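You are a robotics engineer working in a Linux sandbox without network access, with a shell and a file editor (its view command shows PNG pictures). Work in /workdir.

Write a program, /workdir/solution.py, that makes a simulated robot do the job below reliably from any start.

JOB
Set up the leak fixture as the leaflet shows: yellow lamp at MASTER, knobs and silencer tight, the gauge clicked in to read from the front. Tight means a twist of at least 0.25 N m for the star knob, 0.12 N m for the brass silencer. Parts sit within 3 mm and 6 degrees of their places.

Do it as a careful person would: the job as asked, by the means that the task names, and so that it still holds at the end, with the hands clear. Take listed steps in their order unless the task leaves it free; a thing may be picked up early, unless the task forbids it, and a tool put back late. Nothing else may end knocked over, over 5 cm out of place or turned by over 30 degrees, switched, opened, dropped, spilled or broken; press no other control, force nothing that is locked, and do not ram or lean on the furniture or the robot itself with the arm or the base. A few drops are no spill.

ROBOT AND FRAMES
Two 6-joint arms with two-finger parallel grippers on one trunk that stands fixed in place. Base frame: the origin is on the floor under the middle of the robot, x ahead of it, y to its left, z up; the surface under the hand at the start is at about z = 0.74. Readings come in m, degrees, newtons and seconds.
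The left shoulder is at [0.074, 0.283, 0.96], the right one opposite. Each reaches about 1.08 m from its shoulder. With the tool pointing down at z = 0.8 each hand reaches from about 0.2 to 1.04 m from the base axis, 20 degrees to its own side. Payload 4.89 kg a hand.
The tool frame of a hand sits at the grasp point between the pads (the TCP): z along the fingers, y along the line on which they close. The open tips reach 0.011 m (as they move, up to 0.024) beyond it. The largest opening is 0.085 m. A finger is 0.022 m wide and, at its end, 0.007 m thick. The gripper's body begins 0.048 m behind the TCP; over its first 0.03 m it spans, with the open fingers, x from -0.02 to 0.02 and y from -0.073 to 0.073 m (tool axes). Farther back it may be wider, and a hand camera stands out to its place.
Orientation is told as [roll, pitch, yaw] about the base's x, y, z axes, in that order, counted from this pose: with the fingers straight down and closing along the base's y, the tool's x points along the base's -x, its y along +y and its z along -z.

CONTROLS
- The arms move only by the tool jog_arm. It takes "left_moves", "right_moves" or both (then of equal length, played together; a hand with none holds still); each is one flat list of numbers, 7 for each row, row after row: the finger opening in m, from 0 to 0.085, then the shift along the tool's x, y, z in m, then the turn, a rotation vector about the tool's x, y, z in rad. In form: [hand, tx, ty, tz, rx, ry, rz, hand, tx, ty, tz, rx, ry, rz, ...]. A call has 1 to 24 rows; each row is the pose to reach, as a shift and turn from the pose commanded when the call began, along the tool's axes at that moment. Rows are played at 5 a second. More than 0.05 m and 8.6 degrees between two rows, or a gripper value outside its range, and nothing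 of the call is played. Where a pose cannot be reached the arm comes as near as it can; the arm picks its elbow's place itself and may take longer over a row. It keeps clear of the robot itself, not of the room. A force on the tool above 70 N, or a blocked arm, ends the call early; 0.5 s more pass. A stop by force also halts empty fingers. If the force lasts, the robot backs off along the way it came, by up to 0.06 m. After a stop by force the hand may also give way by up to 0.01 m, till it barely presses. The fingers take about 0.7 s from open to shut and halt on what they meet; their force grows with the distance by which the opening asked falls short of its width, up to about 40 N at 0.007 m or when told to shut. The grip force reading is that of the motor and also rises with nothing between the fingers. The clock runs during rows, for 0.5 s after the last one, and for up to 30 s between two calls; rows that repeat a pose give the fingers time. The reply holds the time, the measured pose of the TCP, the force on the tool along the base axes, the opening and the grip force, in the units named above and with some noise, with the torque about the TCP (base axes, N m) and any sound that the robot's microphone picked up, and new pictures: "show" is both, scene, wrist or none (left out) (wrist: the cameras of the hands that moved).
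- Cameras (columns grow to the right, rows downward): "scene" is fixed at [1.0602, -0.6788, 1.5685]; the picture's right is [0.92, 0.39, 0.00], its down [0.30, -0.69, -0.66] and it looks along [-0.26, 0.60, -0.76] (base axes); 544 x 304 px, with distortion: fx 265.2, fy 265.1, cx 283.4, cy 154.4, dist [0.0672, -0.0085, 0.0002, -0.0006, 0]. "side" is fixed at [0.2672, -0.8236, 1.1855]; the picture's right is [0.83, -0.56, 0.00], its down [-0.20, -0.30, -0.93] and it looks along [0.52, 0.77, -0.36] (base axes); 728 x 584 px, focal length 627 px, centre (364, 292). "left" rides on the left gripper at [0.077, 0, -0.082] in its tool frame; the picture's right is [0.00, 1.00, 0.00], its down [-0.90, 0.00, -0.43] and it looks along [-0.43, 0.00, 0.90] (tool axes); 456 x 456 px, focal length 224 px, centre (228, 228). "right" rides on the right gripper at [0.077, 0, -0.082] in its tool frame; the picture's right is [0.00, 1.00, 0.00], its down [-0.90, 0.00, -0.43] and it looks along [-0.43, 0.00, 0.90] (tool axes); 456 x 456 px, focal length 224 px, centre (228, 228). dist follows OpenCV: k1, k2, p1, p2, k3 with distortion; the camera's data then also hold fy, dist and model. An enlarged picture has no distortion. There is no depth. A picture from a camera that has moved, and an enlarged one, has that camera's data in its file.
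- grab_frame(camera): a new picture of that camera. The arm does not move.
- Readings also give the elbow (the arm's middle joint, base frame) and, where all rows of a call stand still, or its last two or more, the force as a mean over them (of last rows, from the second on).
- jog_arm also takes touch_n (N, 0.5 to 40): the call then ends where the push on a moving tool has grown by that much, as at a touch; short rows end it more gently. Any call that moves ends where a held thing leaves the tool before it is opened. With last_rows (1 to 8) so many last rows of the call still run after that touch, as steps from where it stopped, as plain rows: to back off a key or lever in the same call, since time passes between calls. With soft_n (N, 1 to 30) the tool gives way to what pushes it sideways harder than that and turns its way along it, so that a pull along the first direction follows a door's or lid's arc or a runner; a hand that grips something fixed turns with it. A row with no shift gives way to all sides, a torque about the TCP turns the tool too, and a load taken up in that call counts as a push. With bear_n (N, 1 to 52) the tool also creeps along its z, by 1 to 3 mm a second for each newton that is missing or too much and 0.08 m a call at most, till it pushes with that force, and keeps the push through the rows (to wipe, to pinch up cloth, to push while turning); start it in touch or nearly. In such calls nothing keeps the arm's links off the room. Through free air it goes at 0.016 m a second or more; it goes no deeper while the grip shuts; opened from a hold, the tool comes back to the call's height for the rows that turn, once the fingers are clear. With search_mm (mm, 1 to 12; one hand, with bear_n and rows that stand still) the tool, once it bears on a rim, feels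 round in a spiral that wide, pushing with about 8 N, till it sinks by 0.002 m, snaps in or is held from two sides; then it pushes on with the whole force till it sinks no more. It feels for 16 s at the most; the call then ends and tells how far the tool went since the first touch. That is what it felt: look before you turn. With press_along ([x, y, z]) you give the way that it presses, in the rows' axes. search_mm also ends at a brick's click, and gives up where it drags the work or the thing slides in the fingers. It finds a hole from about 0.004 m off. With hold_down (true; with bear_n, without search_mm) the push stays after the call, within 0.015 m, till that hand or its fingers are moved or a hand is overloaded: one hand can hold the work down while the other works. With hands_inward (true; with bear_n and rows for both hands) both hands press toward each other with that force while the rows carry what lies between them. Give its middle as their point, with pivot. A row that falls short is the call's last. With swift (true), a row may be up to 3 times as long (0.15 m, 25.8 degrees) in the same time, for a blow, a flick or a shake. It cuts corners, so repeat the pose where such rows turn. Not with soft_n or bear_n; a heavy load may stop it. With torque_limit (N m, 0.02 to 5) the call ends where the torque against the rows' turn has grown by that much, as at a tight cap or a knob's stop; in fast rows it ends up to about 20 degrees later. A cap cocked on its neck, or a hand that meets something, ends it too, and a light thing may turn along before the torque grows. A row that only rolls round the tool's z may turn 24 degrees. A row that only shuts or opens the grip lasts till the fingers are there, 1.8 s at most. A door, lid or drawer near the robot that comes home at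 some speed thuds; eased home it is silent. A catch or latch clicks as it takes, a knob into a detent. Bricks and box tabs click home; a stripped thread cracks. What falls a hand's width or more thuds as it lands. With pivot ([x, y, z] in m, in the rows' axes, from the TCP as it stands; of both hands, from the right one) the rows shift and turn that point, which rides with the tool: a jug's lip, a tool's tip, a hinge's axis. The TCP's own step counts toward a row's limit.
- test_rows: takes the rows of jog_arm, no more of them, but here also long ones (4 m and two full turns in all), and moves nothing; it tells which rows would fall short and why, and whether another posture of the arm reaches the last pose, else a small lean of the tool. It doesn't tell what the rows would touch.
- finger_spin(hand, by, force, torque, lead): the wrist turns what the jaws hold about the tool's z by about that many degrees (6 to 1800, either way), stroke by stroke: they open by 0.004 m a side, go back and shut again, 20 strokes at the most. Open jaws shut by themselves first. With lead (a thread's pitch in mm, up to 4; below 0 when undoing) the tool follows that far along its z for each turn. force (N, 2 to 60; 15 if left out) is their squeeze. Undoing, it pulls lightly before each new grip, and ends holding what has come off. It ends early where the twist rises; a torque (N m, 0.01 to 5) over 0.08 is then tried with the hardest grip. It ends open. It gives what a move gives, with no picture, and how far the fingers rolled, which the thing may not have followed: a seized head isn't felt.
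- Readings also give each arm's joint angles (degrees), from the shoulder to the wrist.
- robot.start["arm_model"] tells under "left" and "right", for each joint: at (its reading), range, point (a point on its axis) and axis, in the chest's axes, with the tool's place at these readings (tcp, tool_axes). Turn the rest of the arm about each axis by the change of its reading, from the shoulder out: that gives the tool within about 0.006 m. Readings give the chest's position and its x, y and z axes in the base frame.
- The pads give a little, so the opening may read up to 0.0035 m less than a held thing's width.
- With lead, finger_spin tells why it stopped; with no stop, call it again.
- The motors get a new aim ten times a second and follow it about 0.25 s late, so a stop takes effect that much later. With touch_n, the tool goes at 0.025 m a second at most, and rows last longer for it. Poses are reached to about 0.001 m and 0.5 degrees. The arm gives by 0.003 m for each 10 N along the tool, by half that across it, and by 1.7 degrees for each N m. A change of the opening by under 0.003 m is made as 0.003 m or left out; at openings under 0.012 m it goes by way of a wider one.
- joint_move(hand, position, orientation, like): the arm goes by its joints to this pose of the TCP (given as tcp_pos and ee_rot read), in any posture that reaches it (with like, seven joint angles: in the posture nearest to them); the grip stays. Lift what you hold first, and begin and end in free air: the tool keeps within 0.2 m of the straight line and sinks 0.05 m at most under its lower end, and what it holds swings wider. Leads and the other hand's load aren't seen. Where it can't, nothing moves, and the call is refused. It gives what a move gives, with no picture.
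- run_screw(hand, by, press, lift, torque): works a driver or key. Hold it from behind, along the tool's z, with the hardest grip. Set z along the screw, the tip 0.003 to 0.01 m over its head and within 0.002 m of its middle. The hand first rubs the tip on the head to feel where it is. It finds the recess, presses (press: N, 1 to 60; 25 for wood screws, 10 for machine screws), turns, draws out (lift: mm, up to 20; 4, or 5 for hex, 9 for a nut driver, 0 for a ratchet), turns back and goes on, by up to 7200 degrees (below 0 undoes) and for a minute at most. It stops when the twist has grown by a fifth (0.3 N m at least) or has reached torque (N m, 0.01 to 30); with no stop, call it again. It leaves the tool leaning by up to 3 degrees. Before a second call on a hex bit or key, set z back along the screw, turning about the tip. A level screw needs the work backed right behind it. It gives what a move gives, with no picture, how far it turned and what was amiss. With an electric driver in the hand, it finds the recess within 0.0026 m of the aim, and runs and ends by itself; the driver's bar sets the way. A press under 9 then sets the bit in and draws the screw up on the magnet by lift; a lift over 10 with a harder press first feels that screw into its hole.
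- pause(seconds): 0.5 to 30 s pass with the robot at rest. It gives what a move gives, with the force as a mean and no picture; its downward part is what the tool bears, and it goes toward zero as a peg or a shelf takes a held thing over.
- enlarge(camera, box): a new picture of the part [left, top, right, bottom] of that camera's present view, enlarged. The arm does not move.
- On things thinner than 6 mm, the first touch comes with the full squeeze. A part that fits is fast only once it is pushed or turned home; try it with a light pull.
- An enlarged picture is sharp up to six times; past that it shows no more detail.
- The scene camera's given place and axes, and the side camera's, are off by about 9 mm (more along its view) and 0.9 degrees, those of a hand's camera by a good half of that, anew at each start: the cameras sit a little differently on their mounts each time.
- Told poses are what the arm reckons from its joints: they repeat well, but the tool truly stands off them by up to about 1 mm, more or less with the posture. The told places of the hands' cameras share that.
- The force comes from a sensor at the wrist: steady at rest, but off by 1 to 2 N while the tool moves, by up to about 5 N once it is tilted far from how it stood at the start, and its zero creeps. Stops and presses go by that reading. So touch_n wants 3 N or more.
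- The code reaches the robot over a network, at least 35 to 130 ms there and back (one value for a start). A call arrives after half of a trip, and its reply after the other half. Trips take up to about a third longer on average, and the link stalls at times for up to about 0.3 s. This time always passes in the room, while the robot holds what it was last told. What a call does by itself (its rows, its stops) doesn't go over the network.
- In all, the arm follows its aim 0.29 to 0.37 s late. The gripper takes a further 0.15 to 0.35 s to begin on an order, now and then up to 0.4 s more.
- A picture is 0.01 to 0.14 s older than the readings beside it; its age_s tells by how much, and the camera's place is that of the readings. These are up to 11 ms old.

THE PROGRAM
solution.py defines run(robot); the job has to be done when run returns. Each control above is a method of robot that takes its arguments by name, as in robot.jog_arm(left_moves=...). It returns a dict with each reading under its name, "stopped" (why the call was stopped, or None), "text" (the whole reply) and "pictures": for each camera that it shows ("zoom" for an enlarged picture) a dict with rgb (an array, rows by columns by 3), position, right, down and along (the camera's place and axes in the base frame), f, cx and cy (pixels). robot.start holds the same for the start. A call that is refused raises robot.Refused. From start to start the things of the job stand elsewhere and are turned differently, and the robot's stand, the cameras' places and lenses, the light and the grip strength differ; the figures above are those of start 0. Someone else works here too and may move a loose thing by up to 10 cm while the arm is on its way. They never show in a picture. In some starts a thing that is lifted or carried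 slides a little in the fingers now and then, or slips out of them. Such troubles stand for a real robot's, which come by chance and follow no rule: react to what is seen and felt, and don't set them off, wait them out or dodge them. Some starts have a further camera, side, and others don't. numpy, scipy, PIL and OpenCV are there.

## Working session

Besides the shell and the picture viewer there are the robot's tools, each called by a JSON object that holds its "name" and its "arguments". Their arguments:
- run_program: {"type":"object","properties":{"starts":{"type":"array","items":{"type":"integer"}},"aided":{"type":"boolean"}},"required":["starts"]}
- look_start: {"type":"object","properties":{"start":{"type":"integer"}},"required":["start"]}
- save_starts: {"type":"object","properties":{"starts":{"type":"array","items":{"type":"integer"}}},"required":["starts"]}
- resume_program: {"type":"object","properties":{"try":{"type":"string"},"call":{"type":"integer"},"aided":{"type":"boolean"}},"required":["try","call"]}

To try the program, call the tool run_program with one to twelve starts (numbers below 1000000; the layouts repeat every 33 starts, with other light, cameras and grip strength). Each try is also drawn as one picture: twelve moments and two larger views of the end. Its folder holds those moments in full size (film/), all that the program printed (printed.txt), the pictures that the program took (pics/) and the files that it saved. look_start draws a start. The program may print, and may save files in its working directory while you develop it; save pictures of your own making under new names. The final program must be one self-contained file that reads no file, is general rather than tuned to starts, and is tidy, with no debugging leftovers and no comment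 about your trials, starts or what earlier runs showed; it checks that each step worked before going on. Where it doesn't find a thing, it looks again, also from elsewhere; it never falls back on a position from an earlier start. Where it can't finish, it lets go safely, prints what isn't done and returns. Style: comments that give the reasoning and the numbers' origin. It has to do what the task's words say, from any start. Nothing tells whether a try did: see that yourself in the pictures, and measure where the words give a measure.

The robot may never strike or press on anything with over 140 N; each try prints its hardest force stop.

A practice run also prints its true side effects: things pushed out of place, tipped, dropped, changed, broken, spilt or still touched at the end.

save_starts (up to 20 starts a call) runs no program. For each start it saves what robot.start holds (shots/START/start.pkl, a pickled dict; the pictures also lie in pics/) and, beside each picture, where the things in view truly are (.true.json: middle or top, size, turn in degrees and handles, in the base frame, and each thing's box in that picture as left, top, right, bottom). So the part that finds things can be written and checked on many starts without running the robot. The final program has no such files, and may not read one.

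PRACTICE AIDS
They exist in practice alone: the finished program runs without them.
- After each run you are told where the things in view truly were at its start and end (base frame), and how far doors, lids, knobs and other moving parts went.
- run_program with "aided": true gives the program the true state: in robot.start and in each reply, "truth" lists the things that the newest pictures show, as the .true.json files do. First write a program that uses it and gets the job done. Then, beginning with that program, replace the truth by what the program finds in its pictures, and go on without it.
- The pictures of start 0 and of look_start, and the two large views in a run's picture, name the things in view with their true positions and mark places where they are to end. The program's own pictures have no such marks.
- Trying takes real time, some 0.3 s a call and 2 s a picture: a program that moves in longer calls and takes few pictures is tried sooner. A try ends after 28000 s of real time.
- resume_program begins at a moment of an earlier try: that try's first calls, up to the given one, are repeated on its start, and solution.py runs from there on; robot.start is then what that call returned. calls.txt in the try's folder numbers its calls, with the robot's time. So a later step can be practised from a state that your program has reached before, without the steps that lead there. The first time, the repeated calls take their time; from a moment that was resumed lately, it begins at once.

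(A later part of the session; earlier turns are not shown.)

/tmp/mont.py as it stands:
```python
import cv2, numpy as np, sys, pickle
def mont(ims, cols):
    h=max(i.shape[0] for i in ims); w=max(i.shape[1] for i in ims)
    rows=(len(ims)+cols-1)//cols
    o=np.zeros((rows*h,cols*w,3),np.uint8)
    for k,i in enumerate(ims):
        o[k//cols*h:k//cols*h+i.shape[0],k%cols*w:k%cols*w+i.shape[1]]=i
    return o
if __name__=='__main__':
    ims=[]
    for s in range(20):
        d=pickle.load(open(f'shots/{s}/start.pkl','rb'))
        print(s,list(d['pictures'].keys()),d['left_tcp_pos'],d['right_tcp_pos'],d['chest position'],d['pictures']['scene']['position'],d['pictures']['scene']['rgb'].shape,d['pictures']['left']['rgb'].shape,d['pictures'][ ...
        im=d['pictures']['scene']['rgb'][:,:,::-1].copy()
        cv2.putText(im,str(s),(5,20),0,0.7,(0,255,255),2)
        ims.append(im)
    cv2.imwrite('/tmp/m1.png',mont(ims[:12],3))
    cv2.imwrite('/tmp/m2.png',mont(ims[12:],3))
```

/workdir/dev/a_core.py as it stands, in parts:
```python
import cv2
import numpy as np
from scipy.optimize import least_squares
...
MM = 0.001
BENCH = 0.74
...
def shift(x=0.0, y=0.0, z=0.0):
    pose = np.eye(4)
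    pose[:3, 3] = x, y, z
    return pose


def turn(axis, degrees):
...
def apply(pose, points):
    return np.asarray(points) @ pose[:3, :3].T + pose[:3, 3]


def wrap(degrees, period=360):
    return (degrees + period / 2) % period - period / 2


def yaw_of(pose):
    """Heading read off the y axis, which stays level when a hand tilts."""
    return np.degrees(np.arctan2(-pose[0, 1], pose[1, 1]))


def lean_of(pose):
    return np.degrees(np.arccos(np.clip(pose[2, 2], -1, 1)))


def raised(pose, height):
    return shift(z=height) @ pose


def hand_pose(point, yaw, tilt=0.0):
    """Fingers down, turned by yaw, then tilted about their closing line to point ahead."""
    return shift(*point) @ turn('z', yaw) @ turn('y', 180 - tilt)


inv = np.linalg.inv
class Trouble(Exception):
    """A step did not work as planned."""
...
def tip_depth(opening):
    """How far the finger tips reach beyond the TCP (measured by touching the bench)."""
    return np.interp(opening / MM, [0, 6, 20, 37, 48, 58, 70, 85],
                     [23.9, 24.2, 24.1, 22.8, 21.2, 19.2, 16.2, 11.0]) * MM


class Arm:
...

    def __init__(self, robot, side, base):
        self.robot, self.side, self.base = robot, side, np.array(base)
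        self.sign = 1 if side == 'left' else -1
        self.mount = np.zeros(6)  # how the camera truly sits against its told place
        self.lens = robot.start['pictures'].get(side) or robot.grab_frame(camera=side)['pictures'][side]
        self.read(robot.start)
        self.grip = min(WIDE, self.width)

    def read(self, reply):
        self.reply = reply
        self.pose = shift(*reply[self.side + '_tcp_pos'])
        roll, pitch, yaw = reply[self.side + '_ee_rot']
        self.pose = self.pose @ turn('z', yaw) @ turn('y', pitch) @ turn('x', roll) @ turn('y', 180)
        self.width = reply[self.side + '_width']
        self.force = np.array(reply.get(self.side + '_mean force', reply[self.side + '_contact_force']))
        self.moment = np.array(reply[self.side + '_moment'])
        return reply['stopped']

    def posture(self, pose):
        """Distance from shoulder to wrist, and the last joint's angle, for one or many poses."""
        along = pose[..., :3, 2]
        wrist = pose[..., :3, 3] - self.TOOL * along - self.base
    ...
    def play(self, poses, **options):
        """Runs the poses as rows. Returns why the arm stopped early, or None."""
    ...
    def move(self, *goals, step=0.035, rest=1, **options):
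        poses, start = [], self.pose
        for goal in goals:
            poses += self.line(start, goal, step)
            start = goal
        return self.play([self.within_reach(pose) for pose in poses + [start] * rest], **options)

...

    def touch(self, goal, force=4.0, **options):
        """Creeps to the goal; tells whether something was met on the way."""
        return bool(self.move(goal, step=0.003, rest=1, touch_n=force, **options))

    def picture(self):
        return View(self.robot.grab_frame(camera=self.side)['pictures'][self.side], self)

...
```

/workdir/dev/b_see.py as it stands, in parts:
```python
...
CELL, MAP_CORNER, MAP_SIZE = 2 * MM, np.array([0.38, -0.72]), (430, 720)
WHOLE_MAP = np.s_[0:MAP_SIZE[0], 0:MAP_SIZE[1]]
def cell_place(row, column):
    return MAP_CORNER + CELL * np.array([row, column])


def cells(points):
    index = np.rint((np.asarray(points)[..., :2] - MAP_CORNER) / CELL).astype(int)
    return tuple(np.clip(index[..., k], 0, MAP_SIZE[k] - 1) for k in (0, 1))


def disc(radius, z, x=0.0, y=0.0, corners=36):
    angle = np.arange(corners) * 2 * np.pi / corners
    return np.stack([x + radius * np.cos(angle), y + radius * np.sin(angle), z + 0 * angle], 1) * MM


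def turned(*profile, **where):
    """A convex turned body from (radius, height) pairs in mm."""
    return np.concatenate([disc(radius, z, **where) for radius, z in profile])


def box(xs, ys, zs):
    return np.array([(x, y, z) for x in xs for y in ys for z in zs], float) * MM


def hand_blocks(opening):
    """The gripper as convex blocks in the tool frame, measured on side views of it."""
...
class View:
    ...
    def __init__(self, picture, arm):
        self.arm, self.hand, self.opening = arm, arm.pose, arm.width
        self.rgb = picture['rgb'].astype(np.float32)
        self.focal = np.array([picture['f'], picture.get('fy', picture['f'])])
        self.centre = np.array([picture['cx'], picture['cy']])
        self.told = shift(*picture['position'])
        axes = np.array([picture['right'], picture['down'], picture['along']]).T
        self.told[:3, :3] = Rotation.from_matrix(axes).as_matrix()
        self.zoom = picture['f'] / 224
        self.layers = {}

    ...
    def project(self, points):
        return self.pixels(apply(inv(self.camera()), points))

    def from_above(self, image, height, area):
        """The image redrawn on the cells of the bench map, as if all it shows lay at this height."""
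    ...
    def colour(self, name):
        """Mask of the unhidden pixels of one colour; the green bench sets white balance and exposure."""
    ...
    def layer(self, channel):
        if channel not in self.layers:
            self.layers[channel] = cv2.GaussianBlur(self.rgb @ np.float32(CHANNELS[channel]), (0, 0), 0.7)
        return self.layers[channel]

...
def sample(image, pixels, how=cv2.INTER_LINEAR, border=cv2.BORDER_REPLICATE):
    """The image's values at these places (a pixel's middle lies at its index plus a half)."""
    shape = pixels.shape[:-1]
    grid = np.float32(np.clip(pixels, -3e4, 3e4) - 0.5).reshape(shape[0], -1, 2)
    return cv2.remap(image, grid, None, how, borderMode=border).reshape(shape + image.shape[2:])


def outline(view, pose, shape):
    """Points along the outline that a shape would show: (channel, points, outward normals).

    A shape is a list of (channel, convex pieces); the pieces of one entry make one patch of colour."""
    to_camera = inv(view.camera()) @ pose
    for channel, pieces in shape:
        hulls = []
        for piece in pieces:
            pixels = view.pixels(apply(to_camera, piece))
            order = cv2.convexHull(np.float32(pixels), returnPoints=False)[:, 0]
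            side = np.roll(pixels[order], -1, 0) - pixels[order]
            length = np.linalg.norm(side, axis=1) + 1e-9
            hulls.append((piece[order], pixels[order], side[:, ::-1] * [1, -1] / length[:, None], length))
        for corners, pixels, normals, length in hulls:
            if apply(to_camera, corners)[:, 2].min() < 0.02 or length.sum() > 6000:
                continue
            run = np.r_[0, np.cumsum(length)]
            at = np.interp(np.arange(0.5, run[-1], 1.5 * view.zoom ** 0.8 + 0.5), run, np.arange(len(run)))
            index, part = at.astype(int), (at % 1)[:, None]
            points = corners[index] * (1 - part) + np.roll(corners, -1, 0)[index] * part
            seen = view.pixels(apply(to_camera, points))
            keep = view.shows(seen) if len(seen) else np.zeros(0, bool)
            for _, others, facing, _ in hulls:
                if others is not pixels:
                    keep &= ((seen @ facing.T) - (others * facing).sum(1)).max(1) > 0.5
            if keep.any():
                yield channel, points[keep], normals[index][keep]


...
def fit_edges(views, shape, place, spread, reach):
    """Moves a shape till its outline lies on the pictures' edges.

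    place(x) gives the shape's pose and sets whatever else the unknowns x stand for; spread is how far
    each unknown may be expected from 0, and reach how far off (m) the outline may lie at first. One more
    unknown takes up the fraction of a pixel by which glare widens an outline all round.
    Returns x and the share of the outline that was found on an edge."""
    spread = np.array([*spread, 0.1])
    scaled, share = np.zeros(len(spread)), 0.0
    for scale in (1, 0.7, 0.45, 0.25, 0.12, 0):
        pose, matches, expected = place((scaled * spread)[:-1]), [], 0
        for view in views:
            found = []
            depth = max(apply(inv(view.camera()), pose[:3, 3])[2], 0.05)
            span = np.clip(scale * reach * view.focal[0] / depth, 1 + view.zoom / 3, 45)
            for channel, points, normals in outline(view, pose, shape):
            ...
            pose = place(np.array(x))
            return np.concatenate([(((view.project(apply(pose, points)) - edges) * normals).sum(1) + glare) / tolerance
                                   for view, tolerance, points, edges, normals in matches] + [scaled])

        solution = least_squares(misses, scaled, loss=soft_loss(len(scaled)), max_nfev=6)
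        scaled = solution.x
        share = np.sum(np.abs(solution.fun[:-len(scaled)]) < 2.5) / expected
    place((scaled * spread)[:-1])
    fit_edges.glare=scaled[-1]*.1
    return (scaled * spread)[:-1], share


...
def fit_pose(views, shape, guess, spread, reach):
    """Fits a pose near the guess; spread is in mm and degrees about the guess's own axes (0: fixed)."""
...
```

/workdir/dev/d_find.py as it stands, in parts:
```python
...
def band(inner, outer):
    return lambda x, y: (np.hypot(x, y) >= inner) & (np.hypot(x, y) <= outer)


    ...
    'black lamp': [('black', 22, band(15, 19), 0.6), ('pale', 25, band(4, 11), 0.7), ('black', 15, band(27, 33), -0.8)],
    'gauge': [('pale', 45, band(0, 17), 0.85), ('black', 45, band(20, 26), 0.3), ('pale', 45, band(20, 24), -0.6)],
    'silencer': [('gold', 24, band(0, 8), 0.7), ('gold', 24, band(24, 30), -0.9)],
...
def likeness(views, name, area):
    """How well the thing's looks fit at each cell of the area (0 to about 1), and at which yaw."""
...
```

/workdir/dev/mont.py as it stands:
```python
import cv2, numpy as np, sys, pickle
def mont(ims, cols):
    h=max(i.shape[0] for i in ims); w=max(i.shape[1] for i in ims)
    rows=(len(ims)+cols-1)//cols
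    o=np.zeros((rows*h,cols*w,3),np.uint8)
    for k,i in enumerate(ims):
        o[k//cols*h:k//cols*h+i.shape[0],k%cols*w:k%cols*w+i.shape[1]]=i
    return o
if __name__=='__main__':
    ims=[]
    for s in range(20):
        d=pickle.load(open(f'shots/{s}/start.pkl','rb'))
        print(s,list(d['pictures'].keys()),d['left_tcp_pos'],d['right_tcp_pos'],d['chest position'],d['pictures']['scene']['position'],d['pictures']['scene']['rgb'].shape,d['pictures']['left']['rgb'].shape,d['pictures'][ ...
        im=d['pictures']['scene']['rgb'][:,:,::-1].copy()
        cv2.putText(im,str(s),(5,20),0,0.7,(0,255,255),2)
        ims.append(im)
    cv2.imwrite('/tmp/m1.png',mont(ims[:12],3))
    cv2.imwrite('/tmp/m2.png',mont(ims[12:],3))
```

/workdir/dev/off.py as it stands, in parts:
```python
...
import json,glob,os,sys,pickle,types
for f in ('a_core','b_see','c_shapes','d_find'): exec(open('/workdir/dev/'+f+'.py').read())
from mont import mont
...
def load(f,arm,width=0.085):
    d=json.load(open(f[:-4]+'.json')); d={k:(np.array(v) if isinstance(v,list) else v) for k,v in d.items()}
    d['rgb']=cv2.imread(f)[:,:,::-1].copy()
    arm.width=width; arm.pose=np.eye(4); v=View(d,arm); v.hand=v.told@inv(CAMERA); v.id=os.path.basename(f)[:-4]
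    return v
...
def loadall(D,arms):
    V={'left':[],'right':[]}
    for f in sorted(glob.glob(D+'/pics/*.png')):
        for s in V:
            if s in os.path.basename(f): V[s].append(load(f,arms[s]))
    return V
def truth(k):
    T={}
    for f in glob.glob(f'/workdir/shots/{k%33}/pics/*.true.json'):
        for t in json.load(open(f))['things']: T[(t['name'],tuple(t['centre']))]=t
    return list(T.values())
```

View /tmp/a.png

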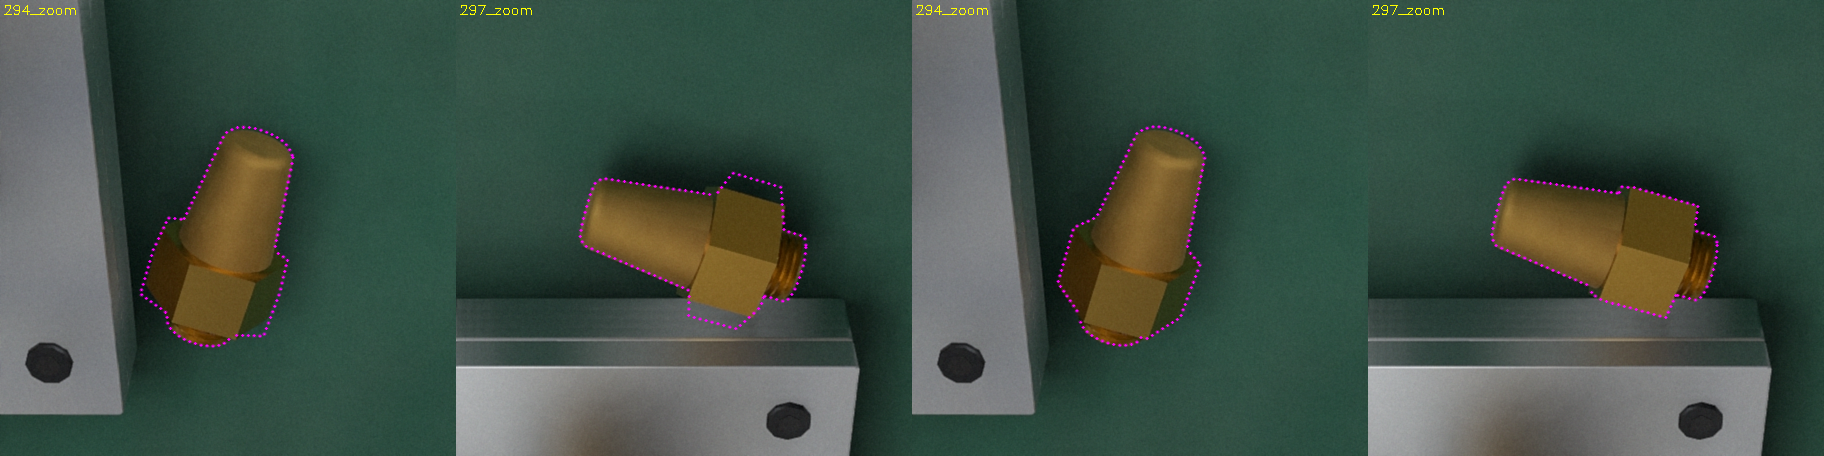

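```bash
cd /workdir/dev; python3 - <<'EOF'
s=open('b_see.py').read()
s=s.replace("spread = np.array([*spread, 0.1])","spread = np.array([*spread, 0.02])").replace("    fit_edges.glare=scaled[-1]*.1\n","")
s=s.replace("""        for piece in pieces:
            pixels = view.pixels(apply(to_camera, piece))
""","""        for piece in pieces:
            if np.ptp(piece[:, 2]) == 0 and inv(to_camera)[2, 3] < piece[0, 2]:
                continue  # a flat face, seen from behind
            pixels = view.pixels(apply(to_camera, piece))
""")
s=s.replace("""        self.rgb = picture['rgb'].astype(np.float32)
""","""        self.rgb = picture['rgb'].astype(np.float32)
""")
open('b_see.py','w').write(s)

s=open('a_core.py').read()
s=s.replace("import cv2\n","from collections import namedtuple\n\nimport cv2\n")
s=s.replace("""    def __init__(self, robot, side, base):
        self.robot, self.side, self.base = robot, side, np.array(base)
        self.sign = 1 if side == 'left' else -1
""","""    def __init__(self, robot, side):
        self.robot, self.side = robot, side
        self.sign = 1 if side == 'left' else -1
        self.base = np.array([0.06, 0.42 * self.sign, 0.96])
        self.plate = None  # the plate's pose as this arm reckons it
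""")
s=s.replace("""        self.moment = np.array(reply[self.side + '_moment'])
        return reply['stopped']
""","""        self.moment = np.array(reply[self.side + '_moment'])
        log(self)
        if 'left the tool' in (reply['stopped'] or ''):
            raise Trouble('it slipped out of the fingers')
        return reply['stopped']
""")
s=s.replace("""    def touch(self, goal, force=4.0, **options):
        \"\"\"Creeps to the goal; tells whether something was met on the way.\"\"\"
        return bool(self.move(goal, step=0.003, rest=1, touch_n=force, **options))
""","""    def touch(self, goal, force=5.0, step=0.004):
        \"\"\"Creeps to the goal; tells whether something was met on the way.\"\"\"
        return bool(self.move(goal, step=step, touch_n=force))

    def bear(self, force, rows=4, **options):
        \"\"\"Presses straight down with this force, then takes back what the arm has given (0.3 mm a newton).\"\"\"
        free = self.force[2]
        self.play([self.pose] * rows, bear_n=force, press_along=[float(v) for v in -self.pose[2, :3]], **options)
        heard = self.reply.get('heard') or ''
        self.play([raised(self.pose, 0.3 * MM * max(self.force[2] - free - 2, 0))] * 2)
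        return heard
""")
open('a_core.py','w').write(s)
EOF
cat > c_shapes.py <<'EOF'

# ---------------------------------------------------------------- the kit (mm, measured in close-ups)

def ring_pieces(count=24):
    section = [(24.4, 0.8), (25.2, 0), (28.7, 0), (29.5, 0.8), (29.5, 4.2), (28.7, 5), (25.2, 5), (24.4, 4.2)]
    cuts = np.stack([disc(radius, z, corners=2 * count) for radius, z in section], 1)
    return [np.concatenate([cuts[(2 * k + j) % (2 * count)] for j in range(3)]) for k in range(count)]


# Each part's frame lies in the middle of its underside. The gauge's x points to the top of its dial.
LOBES = [turned((5.8, 10.5), (5.8, 21.4), (3.2, 24), x=x, y=y, corners=16) for x, y, _ in disc(14, 0, corners=6) / MM]
LAMP_BODY, LENS = turned((18.5, 0), (18.5, 23), (17.6, 24)), ('pale', [disc(13.8, 23.5)])
BAR_BODY = box((-128, 128), (-14, 14), (0, 14))
HEXAGON = apply(turn('z', 30), turned((11.6, 6), (11.6, 17.5), corners=6))
SHAPES = {
    'nest': [('warm', [turned((29, 6), (29, 18)), turned((23.7, 18), (23.7, 28.5), (22.8, 29.5))])],
    'ring': [('red', ring_pieces())],
    'yellow lamp': [('warm', [LAMP_BODY]), LENS],
    'black lamp': [('black', [LAMP_BODY]), LENS],
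    'bell': [('blue', [turned((29, 25), (29, 30))]), ('grey', [disc(8, 36)])],
    'bar': [('black', [BAR_BODY]), ('dark', [disc(5, 14, x=-112), disc(5, 14, x=112)])],
    'knob': [('red', LOBES + [turned((16.3, 10.5), (16.3, 21.4), (13.7, 24))])],
    'gauge': [('light', [disc(18.9, 42)]), ('black', [turned((21, 22), (21, 41), (20.2, 42))])],
    'silencer': [('warm', [turned((6, 0), (6, 6)), HEXAGON, turned((8.8, 17.5), (6, 37), (5, 38))])],
    'holder': [('light', [box((-60, 60), (-25, 25), (0, 20))])],
}

# The plate's frame lies in the middle of its top face, x to the back and y towards MASTER and GAUGE.
PLATE_TOP = BENCH + 22 * MM
PLATE = [('red', [box((-50, 50), (-215, 215), [0])]),
         ('dark', [turned((4, 0), (3.8, 0.8), x=x, y=y, corners=16) for x in (-38, 38) for y in (-203, 203)]),
         ('warm', [box((-47.5, -33.5), (17, 73), [0]), turned((9, 0), (9, 22), y=175)])]
PLATE_BODY = [box((-50, 50), (-215, 215), (-22, 0)), box((50, 64), (-214, -196), (-22, -4)),  # with the hose's nipple
              disc(9, 22, y=175), disc(11, 12, y=-175),                                       # coupler and port
              *[disc(radius, z, y=y) for radius, z in ((8, 53), (4, 74)) for y in (-112, 112)]]  # posts and studs

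# width: between the pads; floor: lowest the finger tips may go, so that they clear what the part stands on or
# goes into; entry: how deep it goes onto or into its place; levels: where it may stand above the bench
# (on the seal rest, in the holder); corners: its symmetry, 0 for round.
Kind = namedtuple('Kind', 'width height floor entry levels corners')
KINDS = {
    'nest': Kind(58, 29.5, 8, 6, [0], 0),
    'ring': Kind(5, 5, 0.7, 11.5, [12, 0], 0),
    'yellow lamp': Kind(37, 26, 13, 11.5, [0], 0),
    'black lamp': Kind(37, 26, 13, 11.5, [0], 0),
    'bell': Kind(58, 36, 8, 21, [0], 0),
    'bar': Kind(28, 14, 1.5, 21, [0], 2),
    'knob': Kind(37, 24, 9, 6.5, [0], 6),
    'gauge': Kind(42, 42, 21, 14, [6, 0], 0),
    'silencer': Kind(22, 38, 7.5, 5.5, [14, 0], 6),
}

# The leaflet's steps: what goes where (y and z on the plate). Each height is that of the stack below it.
STEPS = [('nest', 45, -6), ('nest', -45, -6), ('ring', -45, 12), ('ring', 45, 12),
         ('yellow lamp', 45, 12), ('black lamp', -45, 12), ('bell', 45, 17), ('bell', -45, 17),
         ('bar', 0, 53), ('knob', 112, 67), ('knob', -112, 67), ('gauge', 175, 8), ('silencer', -175, 6)]

# Pitch (mm) and the twist aimed at (N m): half as much again as is asked, since the reading is noisy.
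THREADS = {'knob': (1.25, 0.40), 'silencer': (1.25, 0.20)}
EOF
python3 - <<'EOF'
s=open('/workdir/dev/d_find.py').read()
s=s.replace("""    'gauge': [('pale', 45, band(0, 17), 0.85), ('black', 45, band(20, 26), 0.3), ('pale', 45, band(20, 24), -0.6)],""",
"""    'gauge': [('pale', 45, band(0, 16), 0.8), ('black', 35, band(19, 25), 0.3), ('pale', 40, band(20, 24), -0.6)],""")
s+='''

def area_round(point, radius):
    (top, bottom), (left, right) = cells([point[:2] - radius, point[:2] + radius])
    return np.s_[top:bottom + 1, left:right + 1]


def paint(image, points, value, grow=0.0):
    """Fills the cells under a convex body, and `grow` beyond it."""
    corners = cv2.convexHull(np.int32((points[:, 1::-1] - MAP_CORNER[::-1]) / CELL * 8))
    cv2.fillConvexPoly(image, corners, value, shift=3)
    if grow:
        cv2.polylines(image, [corners], True, value, int(2 * grow / CELL), shift=3)


def widened(image, radius):
    size = 2 * int(round(radius / CELL)) + 1
    return cv2.dilate(image, cv2.getStructuringElement(cv2.MORPH_ELLIPSE, (size, size)))


class Thing:
    def __init__(self, name, pose):
        self.name, self.pose, self.loose = name, pose, name in KINDS

    def pieces(self):
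        return [apply(self.pose, piece) for _, pieces in SHAPES[self.name] for piece in pieces]

    def points(self):
        return np.concatenate(self.pieces())

    def middle(self):
        return apply(self.pose, [0, 0, KINDS[self.name].height * MM / 2])


class Bench:
    """Where everything is: the plate, the parts, and the heights of whatever else stands on the bench."""

    MARGINS = (2 * MM, 5 * MM, 9 * MM, 14 * MM)

    def __init__(self, views, plate):
        self.plate, self.things = [apply(plate, piece) for piece in PLATE_BODY], []
        # A column is solid up to the first level at which some camera sees the green bench through it.
        levels = np.array([2, 7, 13, 21, 31, 44, 60, 80, 105, 135, 170, 215, 270]) * MM
        self.clutter, solid = np.zeros(MAP_SIZE, np.float32), np.ones(MAP_SIZE, bool)
        greens = [cv2.erode(view.colour('bench'), np.ones((2, 2))) for view in views]
        for level, above in zip(levels, levels[1:]):
            for view, green in zip(views, greens):
                solid &= view.from_above(green, BENCH + level, WHOLE_MAP) < 0.9
            self.clutter[solid] = above
        top = np.zeros(MAP_SIZE, np.uint8)
        cv2.fillConvexPoly(top, cv2.convexHull(cv2.findNonZero(
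            cv2.erode(np.uint8(self.clutter == 0), np.ones((15, 15))))), 1)
        self.clutter *= widened(top, 0.014)
        self.explain(self.plate[0], 0)
        self.open = (top > 0) & (widened(self.clutter, 0.012) < 0.13)  # not the box, the bin or the leaflet

    def explain(self, points, level):
        """Takes a known thing, with the strip of bench that it hides, out of the clutter."""
        cap = np.ones(MAP_SIZE, np.float32)
        paint(cap, points, level, 0.014)
        np.minimum(self.clutter, cap, out=self.clutter)

    def search(self, views, name, area=WHOLE_MAP, but=None):
        """The likeliest place for one more thing of this name, and how likely it is."""
        free = np.uint8(self.open)
        for piece in self.plate[:2]:
            paint(free, piece, 0, 4 * MM)
        for thing in self.things:
            if thing is not but and not (thing.name == 'holder' and name in ('gauge', 'silencer')):
                paint(free, thing.points(), 0, 0.015 if thing.name == name else 4 * MM)
        score, yaws = likeness(views, name, area)
        score *= free[area]
        row, column = np.unravel_index(score.argmax(), score.shape)
        level = KINDS[name].levels[0] * MM if name in KINDS else 0
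        place = cell_place(row + area[0].start, column + area[1].start)
        return shift(*place, BENCH + level) @ turn('z', yaws[row, column]), score[row, column]

    def add(self, name, pose):
        self.things.append(Thing(name, pose))
        points = apply(pose, disc(18, 0)) if name == 'silencer' else self.things[-1].points()  # it may be lying
        self.explain(points, pose[2, 3] - BENCH if name == 'ring' else 0)

    def heights(self, without=None):
        """Height maps of all but one part, widened by each of the margins."""
        pieces = self.plate + [piece for thing in self.things if thing is not without for piece in thing.pieces()]
        heights = np.full(MAP_SIZE, BENCH, np.float32)
        for piece in sorted(pieces, key=lambda piece: piece[:, 2].max()):
            paint(heights, piece, piece[:, 2].max())
        return [widened(np.maximum(heights, self.clutter + BENCH), margin) for margin in self.MARGINS]

    def free_spot(self, part):
        """The roomiest place within easy reach of both hands."""
        taken = np.uint8(self.heights(part)[0] > BENCH + 3 * MM)
        if part.name == 'bar':
            taken = cv2.dilate(taken, np.ones((1, int(0.23 / CELL))))
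        room = cv2.distanceTransform(1 - taken, cv2.DIST_L2, 5) * CELL
        x, y = MAP_CORNER[:, None, None] + CELL * np.indices(MAP_SIZE)
        score = np.minimum(room, 0.1) - 0.15 * np.hypot(x - 0.66, y)
        score[(x < 0.52) | (np.hypot(x - 0.06, abs(y) + 0.42) > 0.87)] = -1
        return shift(*cell_place(*np.unravel_index(score.argmax(), MAP_SIZE)), BENCH)


# ---------------------------------------------------------------- measuring a part in a close-up

def lying(place, yaw, kind):
    """The pose of a part that lies on its side with its middle over the place."""
    return shift(*place[:2], BENCH + kind.width * MM / 2) @ turn('z', yaw) @ turn('y', 90) @ shift(z=-kind.height * MM / 2)


def best_fit(view, name, guesses, spread, reach=0.006):
    """Fits from each guess, and the best of them once more."""
    pose, _ = max((fit_pose([view], SHAPES[name], guess, spread, reach) for guess in guesses), key=lambda fit: fit[1])
    return fit_pose([view], SHAPES[name], pose, spread, reach / 2)


def spun(pose, kind):
    """A six-cornered outline is only found from a guess that is turned nearly right."""
    return [pose @ turn('z', yaw) for yaw in ((0, 20, 40) if kind.corners == 6 else [0])]


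def resting_pose(view, part):
    """How a loose part stands or lies near where it is thought to be, and the share of its outline found."""
    kind, (x, y, _) = KINDS[part.name], part.middle()
    yaw = yaw_of(part.pose) if part.name == 'bar' else 0
    guesses = [pose for level in kind.levels for pose in spun(shift(x, y, BENCH + level * MM) @ turn('z', yaw), kind)]
    pose, share = best_fit(view, part.name, guesses, (5, 5, 0, 0, 0, 10 * bool(kind.corners)))
    if share < 0.7 and part.name not in ('ring', 'bar'):
        guesses = [lying((x, y), yaw, kind) for yaw in range(0, 360, 30)]
        fallen, fallen_share = best_fit(view, part.name, guesses, (0, 8, 8, 20, 0, 0), 0.01)
        if kind.corners:
            _, fallen_share = best_fit(view, part.name, spun(fallen, kind), (0, 1, 1, 2, 0, 10), 0.003)
        if fallen_share > share + 0.1:
            return fallen, fallen_share
    return (with_dial(view, pose) if part.name == 'gauge' else pose), share


def with_dial(view, pose):
    """The gauge's pose turned to its dial. The red needle rests on 0, 135 degrees to the left of the top."""
    rays = np.stack([disc(radius, 42, corners=360) for radius in np.arange(7, 15, 0.5)])
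    redness = sample(view.layer('red'), view.project(apply(pose, rays))).mean(0)
    return pose @ turn('z', np.argmax(sum(np.roll(redness, k) for k in range(-2, 3))) - 135)
'''
open('/workdir/dev/d_find.py','w').write(s)
EOF
cat > e_plan.py <<'EOF'

# ---------------------------------------------------------------- choosing grips

GAP = 10 * MM  # how much wider than the part the fingers open
SPINS = np.arange(0, 360, 6)
SPUN = np.stack([turn('z', spin) for spin in SPINS])

Hold = namedtuple('Hold', 'pose width cost')  # the hand's pose in the part's frame
Leg = namedtuple('Leg', 'cost arm grip width stop')


def holds(name, upright=True):
    """The ways to hold a part; each may also be spun about the part's axis."""
    kind, found = KINDS[name], []

    def add(frame, point, tilt, aside, width, cost):
        pose = frame @ hand_pose(np.array(point) * MM, 0, tilt) @ shift(x=-aside * MM, z=-tip_depth(width * MM))
        found.append(Hold(pose, width * MM, cost))

    # A tilted hand reaches farther. Its pads (22 mm wide) are set off towards their low corner, where
    # they cover more of the part. The soft ring goes oval between the pads, so it is held by its wall.
    tilts = {'ring': (0, 8, -8, 15, -15), 'bar': (0, 15, -15, 25, -25, -35, -45)}
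    places = {'ring': [(0, 27), (0, -27)], 'bar': [(x, 0) for x in (0, 30, -30, 60, -60)]}
    for tilt in tilts.get(name, (0, 10, -10, 20, -20, 30, -30, -40)):
        aside = np.clip(0.3 * tilt, -6, 6)
        for x, y in places.get(name, [(0, 0)]):
            z = kind.floor + (11 - abs(aside)) * abs(np.sin(np.radians(tilt)))
            add(np.eye(4), (x, y, z), tilt, aside, kind.width, abs(tilt) / (5 if name == 'ring' else 15) + abs(x) / 20)
    if not upright:
        # Gripped half way between top and side, a part can be stood up with the hand staying above the bench.
        for tilt in (37, 45, -45, -53):
            add(np.eye(4), (0, 0, kind.floor + 3.5), tilt, 0, kind.width, 3)
        if name == 'silencer':  # end to end, to get it away from a wall
            add(shift(z=kind.height * MM / 2) @ turn('x', 90), (0, 0, -7), 0, 0, kind.height, 3)
            for tilt in (20, -20):
                add(shift(z=kind.height * MM / 2) @ turn('x', 90), (0, 0, -7), 0, 0, kind.height, 3)
    return found


@cache
def hand_points(*openings):
    """Points all over the gripper at these openings. All but the fingers count 3 mm longer, to keep clear."""
    points = []
    for opening in openings:
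        for number, block in enumerate(hand_blocks(opening)):
            block = block + [0, 0, 0 if number in (4, 5, 7, 8) else 3 * MM]
            for a, b in combinations(block, 2):
                points.append(np.linspace(a, b, int(np.linalg.norm(b - a) / 0.009) + 2))
    points = np.concatenate(points)
    size = np.where(points[:, 2:] > -0.03, 0.002, 0.009)
    return points[np.unique(np.rint(points / size) + 1000 * (size > 0.002), axis=0, return_index=True)[1]]


def hand_costs(arm, frame, hold, maps, lift=0.04):
    """For each spin, how awkward the hold is on a part at this frame: infinite where it can't be done."""
    poses = frame @ SPUN @ hold.pose
    stretch, roll = arm.posture(raised(poses, lift))
    costs = hold.cost + np.abs(roll) / 180 + np.maximum(stretch - 0.785, 0) / 0.015
    usable = ((stretch < arm.STRETCH) & (np.abs(roll) < arm.ROLL - 4) & (poses[:, 1, 3] * arm.sign > -0.25)
              & (poses[:, 2, 2] < -0.55) & (np.abs(poses[:, 2, 1]) < 0.2))
    costs[~usable] = np.inf
    points = hand_points(hold.width, hold.width + GAP) @ poses[usable, :3, :3].transpose(0, 2, 1) + poses[usable, None, :3, 3]
    under = cells(points)
    for heights, cost in zip(maps, (np.inf, 4, 1.5, 0.7)):
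        costs[usable] += np.where((heights[under] > points[..., 2]).any(1), cost, 0)
    return costs


def sweep(costs, degrees):
    """The worst cost met in a clockwise turn by so many degrees from each spin."""
    return np.max([np.roll(costs, k) for k in range(degrees // 6 + 1)], 0)


def seat_costs(arm, name, place, hold, maps):
    """As hand_costs, for the part going into its place on the plate."""
    entry = KINDS[name].entry * MM
    if name in THREADS:  # it is turned on by 60 degrees before the hand lets go
        return sweep(hand_costs(arm, raised(arm.plate @ place, entry), hold, maps, 0.02), 60)
    if name == 'ring':  # the inner finger stops on the collar
        return hand_costs(arm, raised(arm.plate @ place, entry), hold, maps, 0.015)
    return hand_costs(arm, arm.plate @ place, hold, maps, entry + 0.008)


def turn_costs(name, final):
    """What it costs to set a part down turned by each spin against the frame of its place."""
    if name == 'bar':
        return np.where(SPINS % 180 == 0, 0, np.inf)
    return np.abs(wrap(SPINS)) / 20 + 3 * (SPINS > 0) if name == 'gauge' and final else np.zeros(len(SPINS))


def plan(bench, part, place, arms):
    """The first leg of the easiest way to the place: straight there (stop is None), or by way of a stop on
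    the bench, where the other hand takes over or a fallen part is gripped anew."""
    maps, spot, upright = bench.heights(part), bench.free_spot(part), lean_of(part.pose) < 30
    stops = [None, spot @ turn('z', 90)]
    if not upright:
        stops += [lying(spot[:3, 3], yaw, KINDS[part.name]) for yaw in range(0, 360, 90)]
    ways = [(arm, hold) for arm in arms for hold in holds(part.name, upright)]
    tables = [np.array([seat_costs(arm, part.name, place, hold, maps) if frame is None else
                        hand_costs(arm, frame, hold, maps) for arm, hold in ways]) for frame in stops + [part.pose]]
    index = np.arange(len(SPINS))
    legs = [Leg(0, None, None, None, None)]
    for table in tables[1:]:
        options = []
        for stop, there, rest in zip(stops, tables, legs):
            total = (table + turn_costs(part.name, False))[:, :, None] + there[:, None, :]
            total += turn_costs(part.name, stop is None)[index - index[:, None]]
            way, spin, _ = np.unravel_index(total.argmin(), total.shape)
            arm, hold = ways[way]
            options.append(Leg(total.min() + 6 + rest.cost, arm, SPUN[spin] @ hold.pose, hold.width, stop))
        legs.append(min(options, key=lambda leg: leg.cost))
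    return legs[-1]


def plan_turning(bench, part, place, arms):
    """The arm, hold, first spin and length of the longest stroke with which a seated part can be turned."""
    maps, options = bench.heights(part), []
    for arm in arms:
        for hold in holds(part.name):
            costs = hand_costs(arm, arm.plate @ place, hold, maps)
            for degrees in range(12, 241, 12):
                worst = sweep(costs, degrees)
                options.append((worst.min() + 900 / degrees, arm, hold, SPINS[worst.argmin()], degrees))
    cost, *best = min(options, key=lambda option: option[0])
    if cost == np.inf:
        raise Trouble('there is no room to turn it')
    return best
EOF
sed -i 's/^from collections import namedtuple/from collections import namedtuple\nfrom functools import cache\nfrom itertools import combinations/' a_core.py
sed -i "s/'d_find')/'d_find','e_plan')/" off.py; python3 --version
cat > t9.py <<'EOF'
from off import *
import time
np.set_printoptions(suppress=True,linewidth=200,precision=3)
M=pickle.load(open('/tmp/M.pkl','rb'))
def mkarm(s,k):
    a=Arm.__new__(Arm); a.side=s; a.sign=1 if s=='left' else -1; a.base=np.array([.06,.42*a.sign,.96]); a.mount,a.plate=M[k,s]; return a
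ims=[]
for k in (3,5,9,15):
    arms={s:mkarm(s,k) for s in('left','right')}
    V=loadall(f'../runs/013_start{k}',arms); V=V['left']+V['right']; T=truth(k); print('START',k)
    t=time.time(); B=Bench(V,arms['left'].plate); print('bench',time.time()-t)
    for n in ('bar','bell','bell','ring','ring','knob','knob','yellow lamp','black lamp','holder','nest','nest','gauge','silencer'):
        P,s=B.search(V,n); B.add(n,P); P2,s2=B.search(V,n) if n not in('bar','holder') else (P,0)
        d,nm=min((np.hypot(*(P[:2,3]-q['centre'][:2]))*1000,q['name']) for q in T)
        print('  ',n,round(float(s),2),nm,round(d),'next',round(float(s2),2),P2[:2,3])
    H=B.heights()[0]; ims.append(cv2.applyColorMap(np.uint8(np.clip(np.sqrt((H-BENCH).clip(0)/.27)*255,0,255)),cv2.COLORMAP_JET)[::-1,::-1]*(.5+.5*B.open[::-1,::-1,None]))
    for n,y,z in STEPS:
        place=shift(0,y*MM,z*MM)@turn('z',90*(n=='bar'))
        part=max((q for q in B.things if q.name==n and q.loose),key=lambda q:q.pose[1,3]*y)
        if k==15 and n=='silencer': part.pose=lying((.911,.133),0,KINDS[n])
        for j in range(4):
            t=time.time(); leg=plan(B,part,place,list(arms.values()))
            g=part.pose@leg.grip
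            print('  ',n,y,f'cost {leg.cost:.1f}',leg.arm.side,'yaw',round(yaw_of(g)),'lean',round(180-lean_of(g)),'w',leg.width,'via' if leg.stop is not None else '',round(time.time()-t,1))
            if leg.stop is None: break
            part.pose=leg.stop; print('     ',leg.stop[:3,3],lean_of(leg.stop))
        part.pose=leg.arm.plate@place; part.loose=False
        if n in THREADS or n=='gauge':
            a,h,s,d=plan_turning(B,part,place,list(arms.values())); print('      turning',a.side,round(180-lean_of(h.pose)),s,d)
cv2.imwrite('/tmp/a.png',mont([np.uint8(i) for i in ims],2))
EOF
python3 t9.py
```

```text
Python 3.13.15
START 3
bench 1.0583345890045166
   bar 1.04 clamp bar 1 next 0.0 [0.622 0.012]
   bell 1.04 test bell 3 next 1.03 [0.794 0.308]
   bell 1.03 test bell 2 next 0.26 [ 1.054 -0.238]
   ring 1.09 seal ring 1 next 1.08 [ 0.636 -0.268]
   ring 1.08 seal ring 1 next 0.55 [ 0.678 -0.24 ]
   knob 1.02 star knob 4 next 1.02 [ 0.926 -0.378]
   knob 1.02 star knob 3 next 0.42 [ 0.654 -0.238]
   yellow lamp 1.09 master marker lamp 1 next 0.46 [0.968 0.284]
   black lamp 1.15 marker lamp 1 next 0.68 [0.996 0.436]
   holder 1.1 brass silencer 37 next 0.0 [0.966 0.308]
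   nest 1.03 nylon nest 2 next 1.02 [0.808 0.19 ]
   nest 1.02 nylon nest 4 next 0.58 [1.012 0.436]
   gauge 0.98 pressure gauge 2 next 0.82 [ 0.838 -0.682]
   silencer 1.1 brass silencer 1 next 0.75 [1.124 0.404]
   nest 45 cost 8.9 left yaw -6 lean 20 w 0.058  0.2
   nest -45 cost 8.9 right yaw 30 lean 20 w 0.058  0.2
   ring -45 cost 11.1 right yaw 12 lean 8 w 0.005  0.2
   ring 45 cost 11.1 left yaw -36 lean 8 w 0.005  0.2
   yellow lamp 45 cost 8.9 left yaw -24 lean 20 w 0.037  0.2
   black lamp -45 cost 8.9 right yaw 24 lean 20 w 0.037  0.2
   bell 45 cost 9.5 left yaw 6 lean 20 w 0.058  0.2
   bell -45 cost 11.2 left yaw 0 lean 30 w 0.058  0.1
   bar 0 cost 14.1 right yaw -20 lean 45 w 0.028  0.7
   knob 112 cost 14.5 right yaw -6 lean 0 w 0.037 via 0.2
      [0.66 0.   0.74] 0.0
   knob 112 cost 8.5 left yaw -24 lean 10 w 0.037  0.3
      turning left 30 48 132
   knob -112 cost 8.6 right yaw -6 lean 10 w 0.037  0.1
      turning right 30 84 132
   gauge 175 cost 9.3 left yaw -54 lean 10 w 0.042  0.3
      turning left 40 156 72
   silencer -175 cost 15.3 left yaw 0 lean 0 w 0.022 via 0.2
      [0.66 0.   0.74] 0.0
   silencer -175 cost 8.4 right yaw 24 lean 0 w 0.022  0.2
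      turning right 30 96 72
START 5
bench 1.075645923614502
   bar 1.02 clamp bar 1 next 0.0 [0.634 0.098]
   bell 1.04 test bell 2 next 1.03 [0.82  0.242]
   bell 1.03 test bell 2 next 0.28 [ 1.002 -0.24 ]
   ring 1.1 seal ring 1 next 1.09 [ 0.76  -0.246]
   ring 1.09 seal ring 1 next 0.54 [ 0.748 -0.198]
   knob 1.02 star knob 4 next 1.02 [ 0.908 -0.322]
   knob 1.02 star knob 4 next 0.38 [ 0.726 -0.24 ]
   yellow lamp 1.1 master marker lamp 1 next 0.49 [0.992 0.328]
   black lamp 1.16 marker lamp 1 next 0.81 [ 1.234 -0.632]
   holder 0.98 pressure gauge 33 next 0.0 [0.99  0.344]
   nest 1.05 nylon nest 2 next 1.02 [0.802 0.342]
   nest 1.02 nylon nest 2 next 0.6 [0.96  0.316]
   gauge 1.09 pressure gauge 6 next 1.05 [1.232 0.348]
   silencer 1.1 brass silencer 1 next 0.7 [ 1.084 -0.456]
   nest 45 cost 7.5 left yaw 6 lean 10 w 0.058  0.2
   nest -45 cost 8.7 left yaw 0 lean 10 w 0.058  0.2
   ring -45 cost 6.3 right yaw 0 lean 0 w 0.005  0.2
   ring 45 cost 6.3 left yaw -30 lean 0 w 0.005  0.2
   yellow lamp 45 cost 7.5 left yaw -24 lean 10 w 0.037  0.2
   black lamp -45 cost 7.5 right yaw 30 lean 10 w 0.037  0.2
   bell 45 cost 8.2 left yaw 18 lean 10 w 0.058  0.2
   bell -45 cost 9.5 left yaw -24 lean 20 w 0.058  0.2
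   bar 0 cost 10.0 right yaw 68 lean 15 w 0.028  0.7
   knob 112 cost 10.3 right yaw 0 lean 30 w 0.037  0.1
      turning left 0 108 240
   knob -112 cost 6.7 right yaw -6 lean 0 w 0.037  0.2
      turning right 0 132 240
   gauge 175 cost 11.9 left yaw -30 lean 20 w 0.042  0.1
      turning left 10 138 96
   silencer -175 cost 14.1 left yaw 0 lean 10 w 0.022 via 0.1
      [0.66 0.   0.74] 0.0
   silencer -175 cost 6.6 right yaw 24 lean 0 w 0.022  0.2
      turning right 20 312 96
START 9
bench 0.6563928127288818
   bar 1.04 clamp bar 2 next 0.0 [ 0.646 -0.238]
   bell 1.03 test bell 2 next 0.96 [0.792 0.234]
   bell 0.96 test bell 2 next 0.26 [ 1.176 -0.32 ]
   ring 1.1 seal ring 2 next 1.09 [ 0.624 -0.306]
   ring 1.09 seal ring 1 next 0.56 [ 0.6  -0.35]
   knob 1.03 star knob 5 next 1.02 [ 0.812 -0.32 ]
   knob 1.02 star knob 4 next 0.43 [ 0.596 -0.368]
   yellow lamp 0.83 master marker lamp 1 next 0.45 [0.92  0.244]
   black lamp 1.14 marker lamp 0 next 0.39 [1.238 0.216]
   holder 1.11 fittings holder 1 next 0.0 [0.918 0.264]
   nest 1.04 nylon nest 2 next 1.03 [ 0.58 -0.01]
   nest 1.03 nylon nest 4 next 0.83 [1.048 0.39 ]
   gauge 0.92 pressure gauge 228 next 0.79 [1.018 0.386]
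   silencer 1.1 brass silencer 1 next 0.8 [1.076 0.358]
   nest 45 cost 7.4 right yaw 42 lean 10 w 0.058  0.2
   nest -45 cost 6.2 right yaw 24 lean 0 w 0.058  0.2
   ring -45 cost 6.3 right yaw -12 lean 0 w 0.005  0.2
   ring 45 cost 7.5 right yaw 48 lean 0 w 0.005  0.3
   yellow lamp 45 cost 7.4 right yaw 18 lean 10 w 0.037  0.2
   black lamp -45 cost 6.4 right yaw 24 lean 0 w 0.037  0.2
   bell 45 cost 9.6 left yaw 12 lean 10 w 0.058  0.2
   bell -45 cost 10.2 right yaw 42 lean 20 w 0.058  0.3
   bar 0 cost 9.2 right yaw 0 lean 15 w 0.028  0.7
   knob 112 cost 9.3 right yaw 0 lean 20 w 0.037  0.2
      turning left 10 54 156
   knob -112 cost 6.2 right yaw -12 lean 0 w 0.037  0.2
      turning right 0 126 240
   gauge 175 cost inf left yaw 0 lean 0 w 0.042  0.1
      turning left 10 324 96
   silencer -175 cost 12.7 left yaw -6 lean 0 w 0.022 via 0.2
      [0.66 0.   0.74] 0.0
   silencer -175 cost 6.6 right yaw 24 lean 0 w 0.022  0.2
      turning right 10 132 84
START 15
bench 1.10383939743042
   bar 0.82 clamp bar 67 next 0.0 [ 0.568 -0.348]
   bell 1.03 test bell 1 next 1.03 [0.788 0.268]
   bell 1.03 test bell 1 next 0.29 [ 1.184 -0.356]
   ring 1.1 seal ring 1 next 1.09 [ 0.752 -0.488]
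   ring 1.09 seal ring 1 next 0.53 [ 0.856 -0.478]
   knob 1.03 star knob 6 next 1.02 [ 0.836 -0.442]
   knob 1.02 star knob 4 next 0.4 [ 0.746 -0.454]
   yellow lamp 1.1 master marker lamp 1 next 0.24 [1.228 0.544]
   black lamp 1.17 marker lamp 1 next 0.77 [0.954 0.252]
   holder 1.02 pressure gauge 30 next 0.0 [0.948 0.222]
   nest 1.04 nylon nest 3 next 1.02 [0.766 0.176]
   nest 1.02 nylon nest 1 next 0.61 [ 1.026 -0.17 ]
   gauge 1.05 pressure gauge 4 next 0.79 [1.226 0.566]
   silencer 1.05 brass silencer 9 next 0.75 [ 1.086 -0.554]
   nest 45 cost 7.5 right yaw 30 lean 10 w 0.058  0.2
   nest -45 cost 6.1 right yaw 18 lean 0 w 0.058  0.2
   ring -45 cost 6.2 right yaw -18 lean 0 w 0.005  0.2
   ring 45 cost 6.3 right yaw -6 lean 0 w 0.005  0.2
   yellow lamp 45 cost 7.4 right yaw 6 lean 10 w 0.037  0.2
   black lamp -45 cost 6.2 right yaw 12 lean 0 w 0.037  0.2
   bell 45 cost 10.2 left yaw 0 lean 20 w 0.058  0.2
   bell -45 cost 6.8 right yaw 24 lean 0 w 0.058  0.2
   bar 0 cost 7.5 right yaw -88 lean 0 w 0.028  0.6
   knob 112 cost 8.9 right yaw -18 lean 10 w 0.037  0.2
      turning left 30 42 132
   knob -112 cost 6.2 right yaw -18 lean 0 w 0.037  0.1
      turning right 0 126 240
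   gauge 175 cost 7.9 left yaw -54 lean 10 w 0.042  0.1
      turning left 10 324 84
   silencer -175 cost 27.5 left yaw -90 lean 6 w 0.038 via 0.2
      [ 0.66  -0.019  0.751] 90.0
   silencer -175 cost 12.7 right yaw 90 lean 53 w 0.022  0.2
      turning right 10 312 84
```

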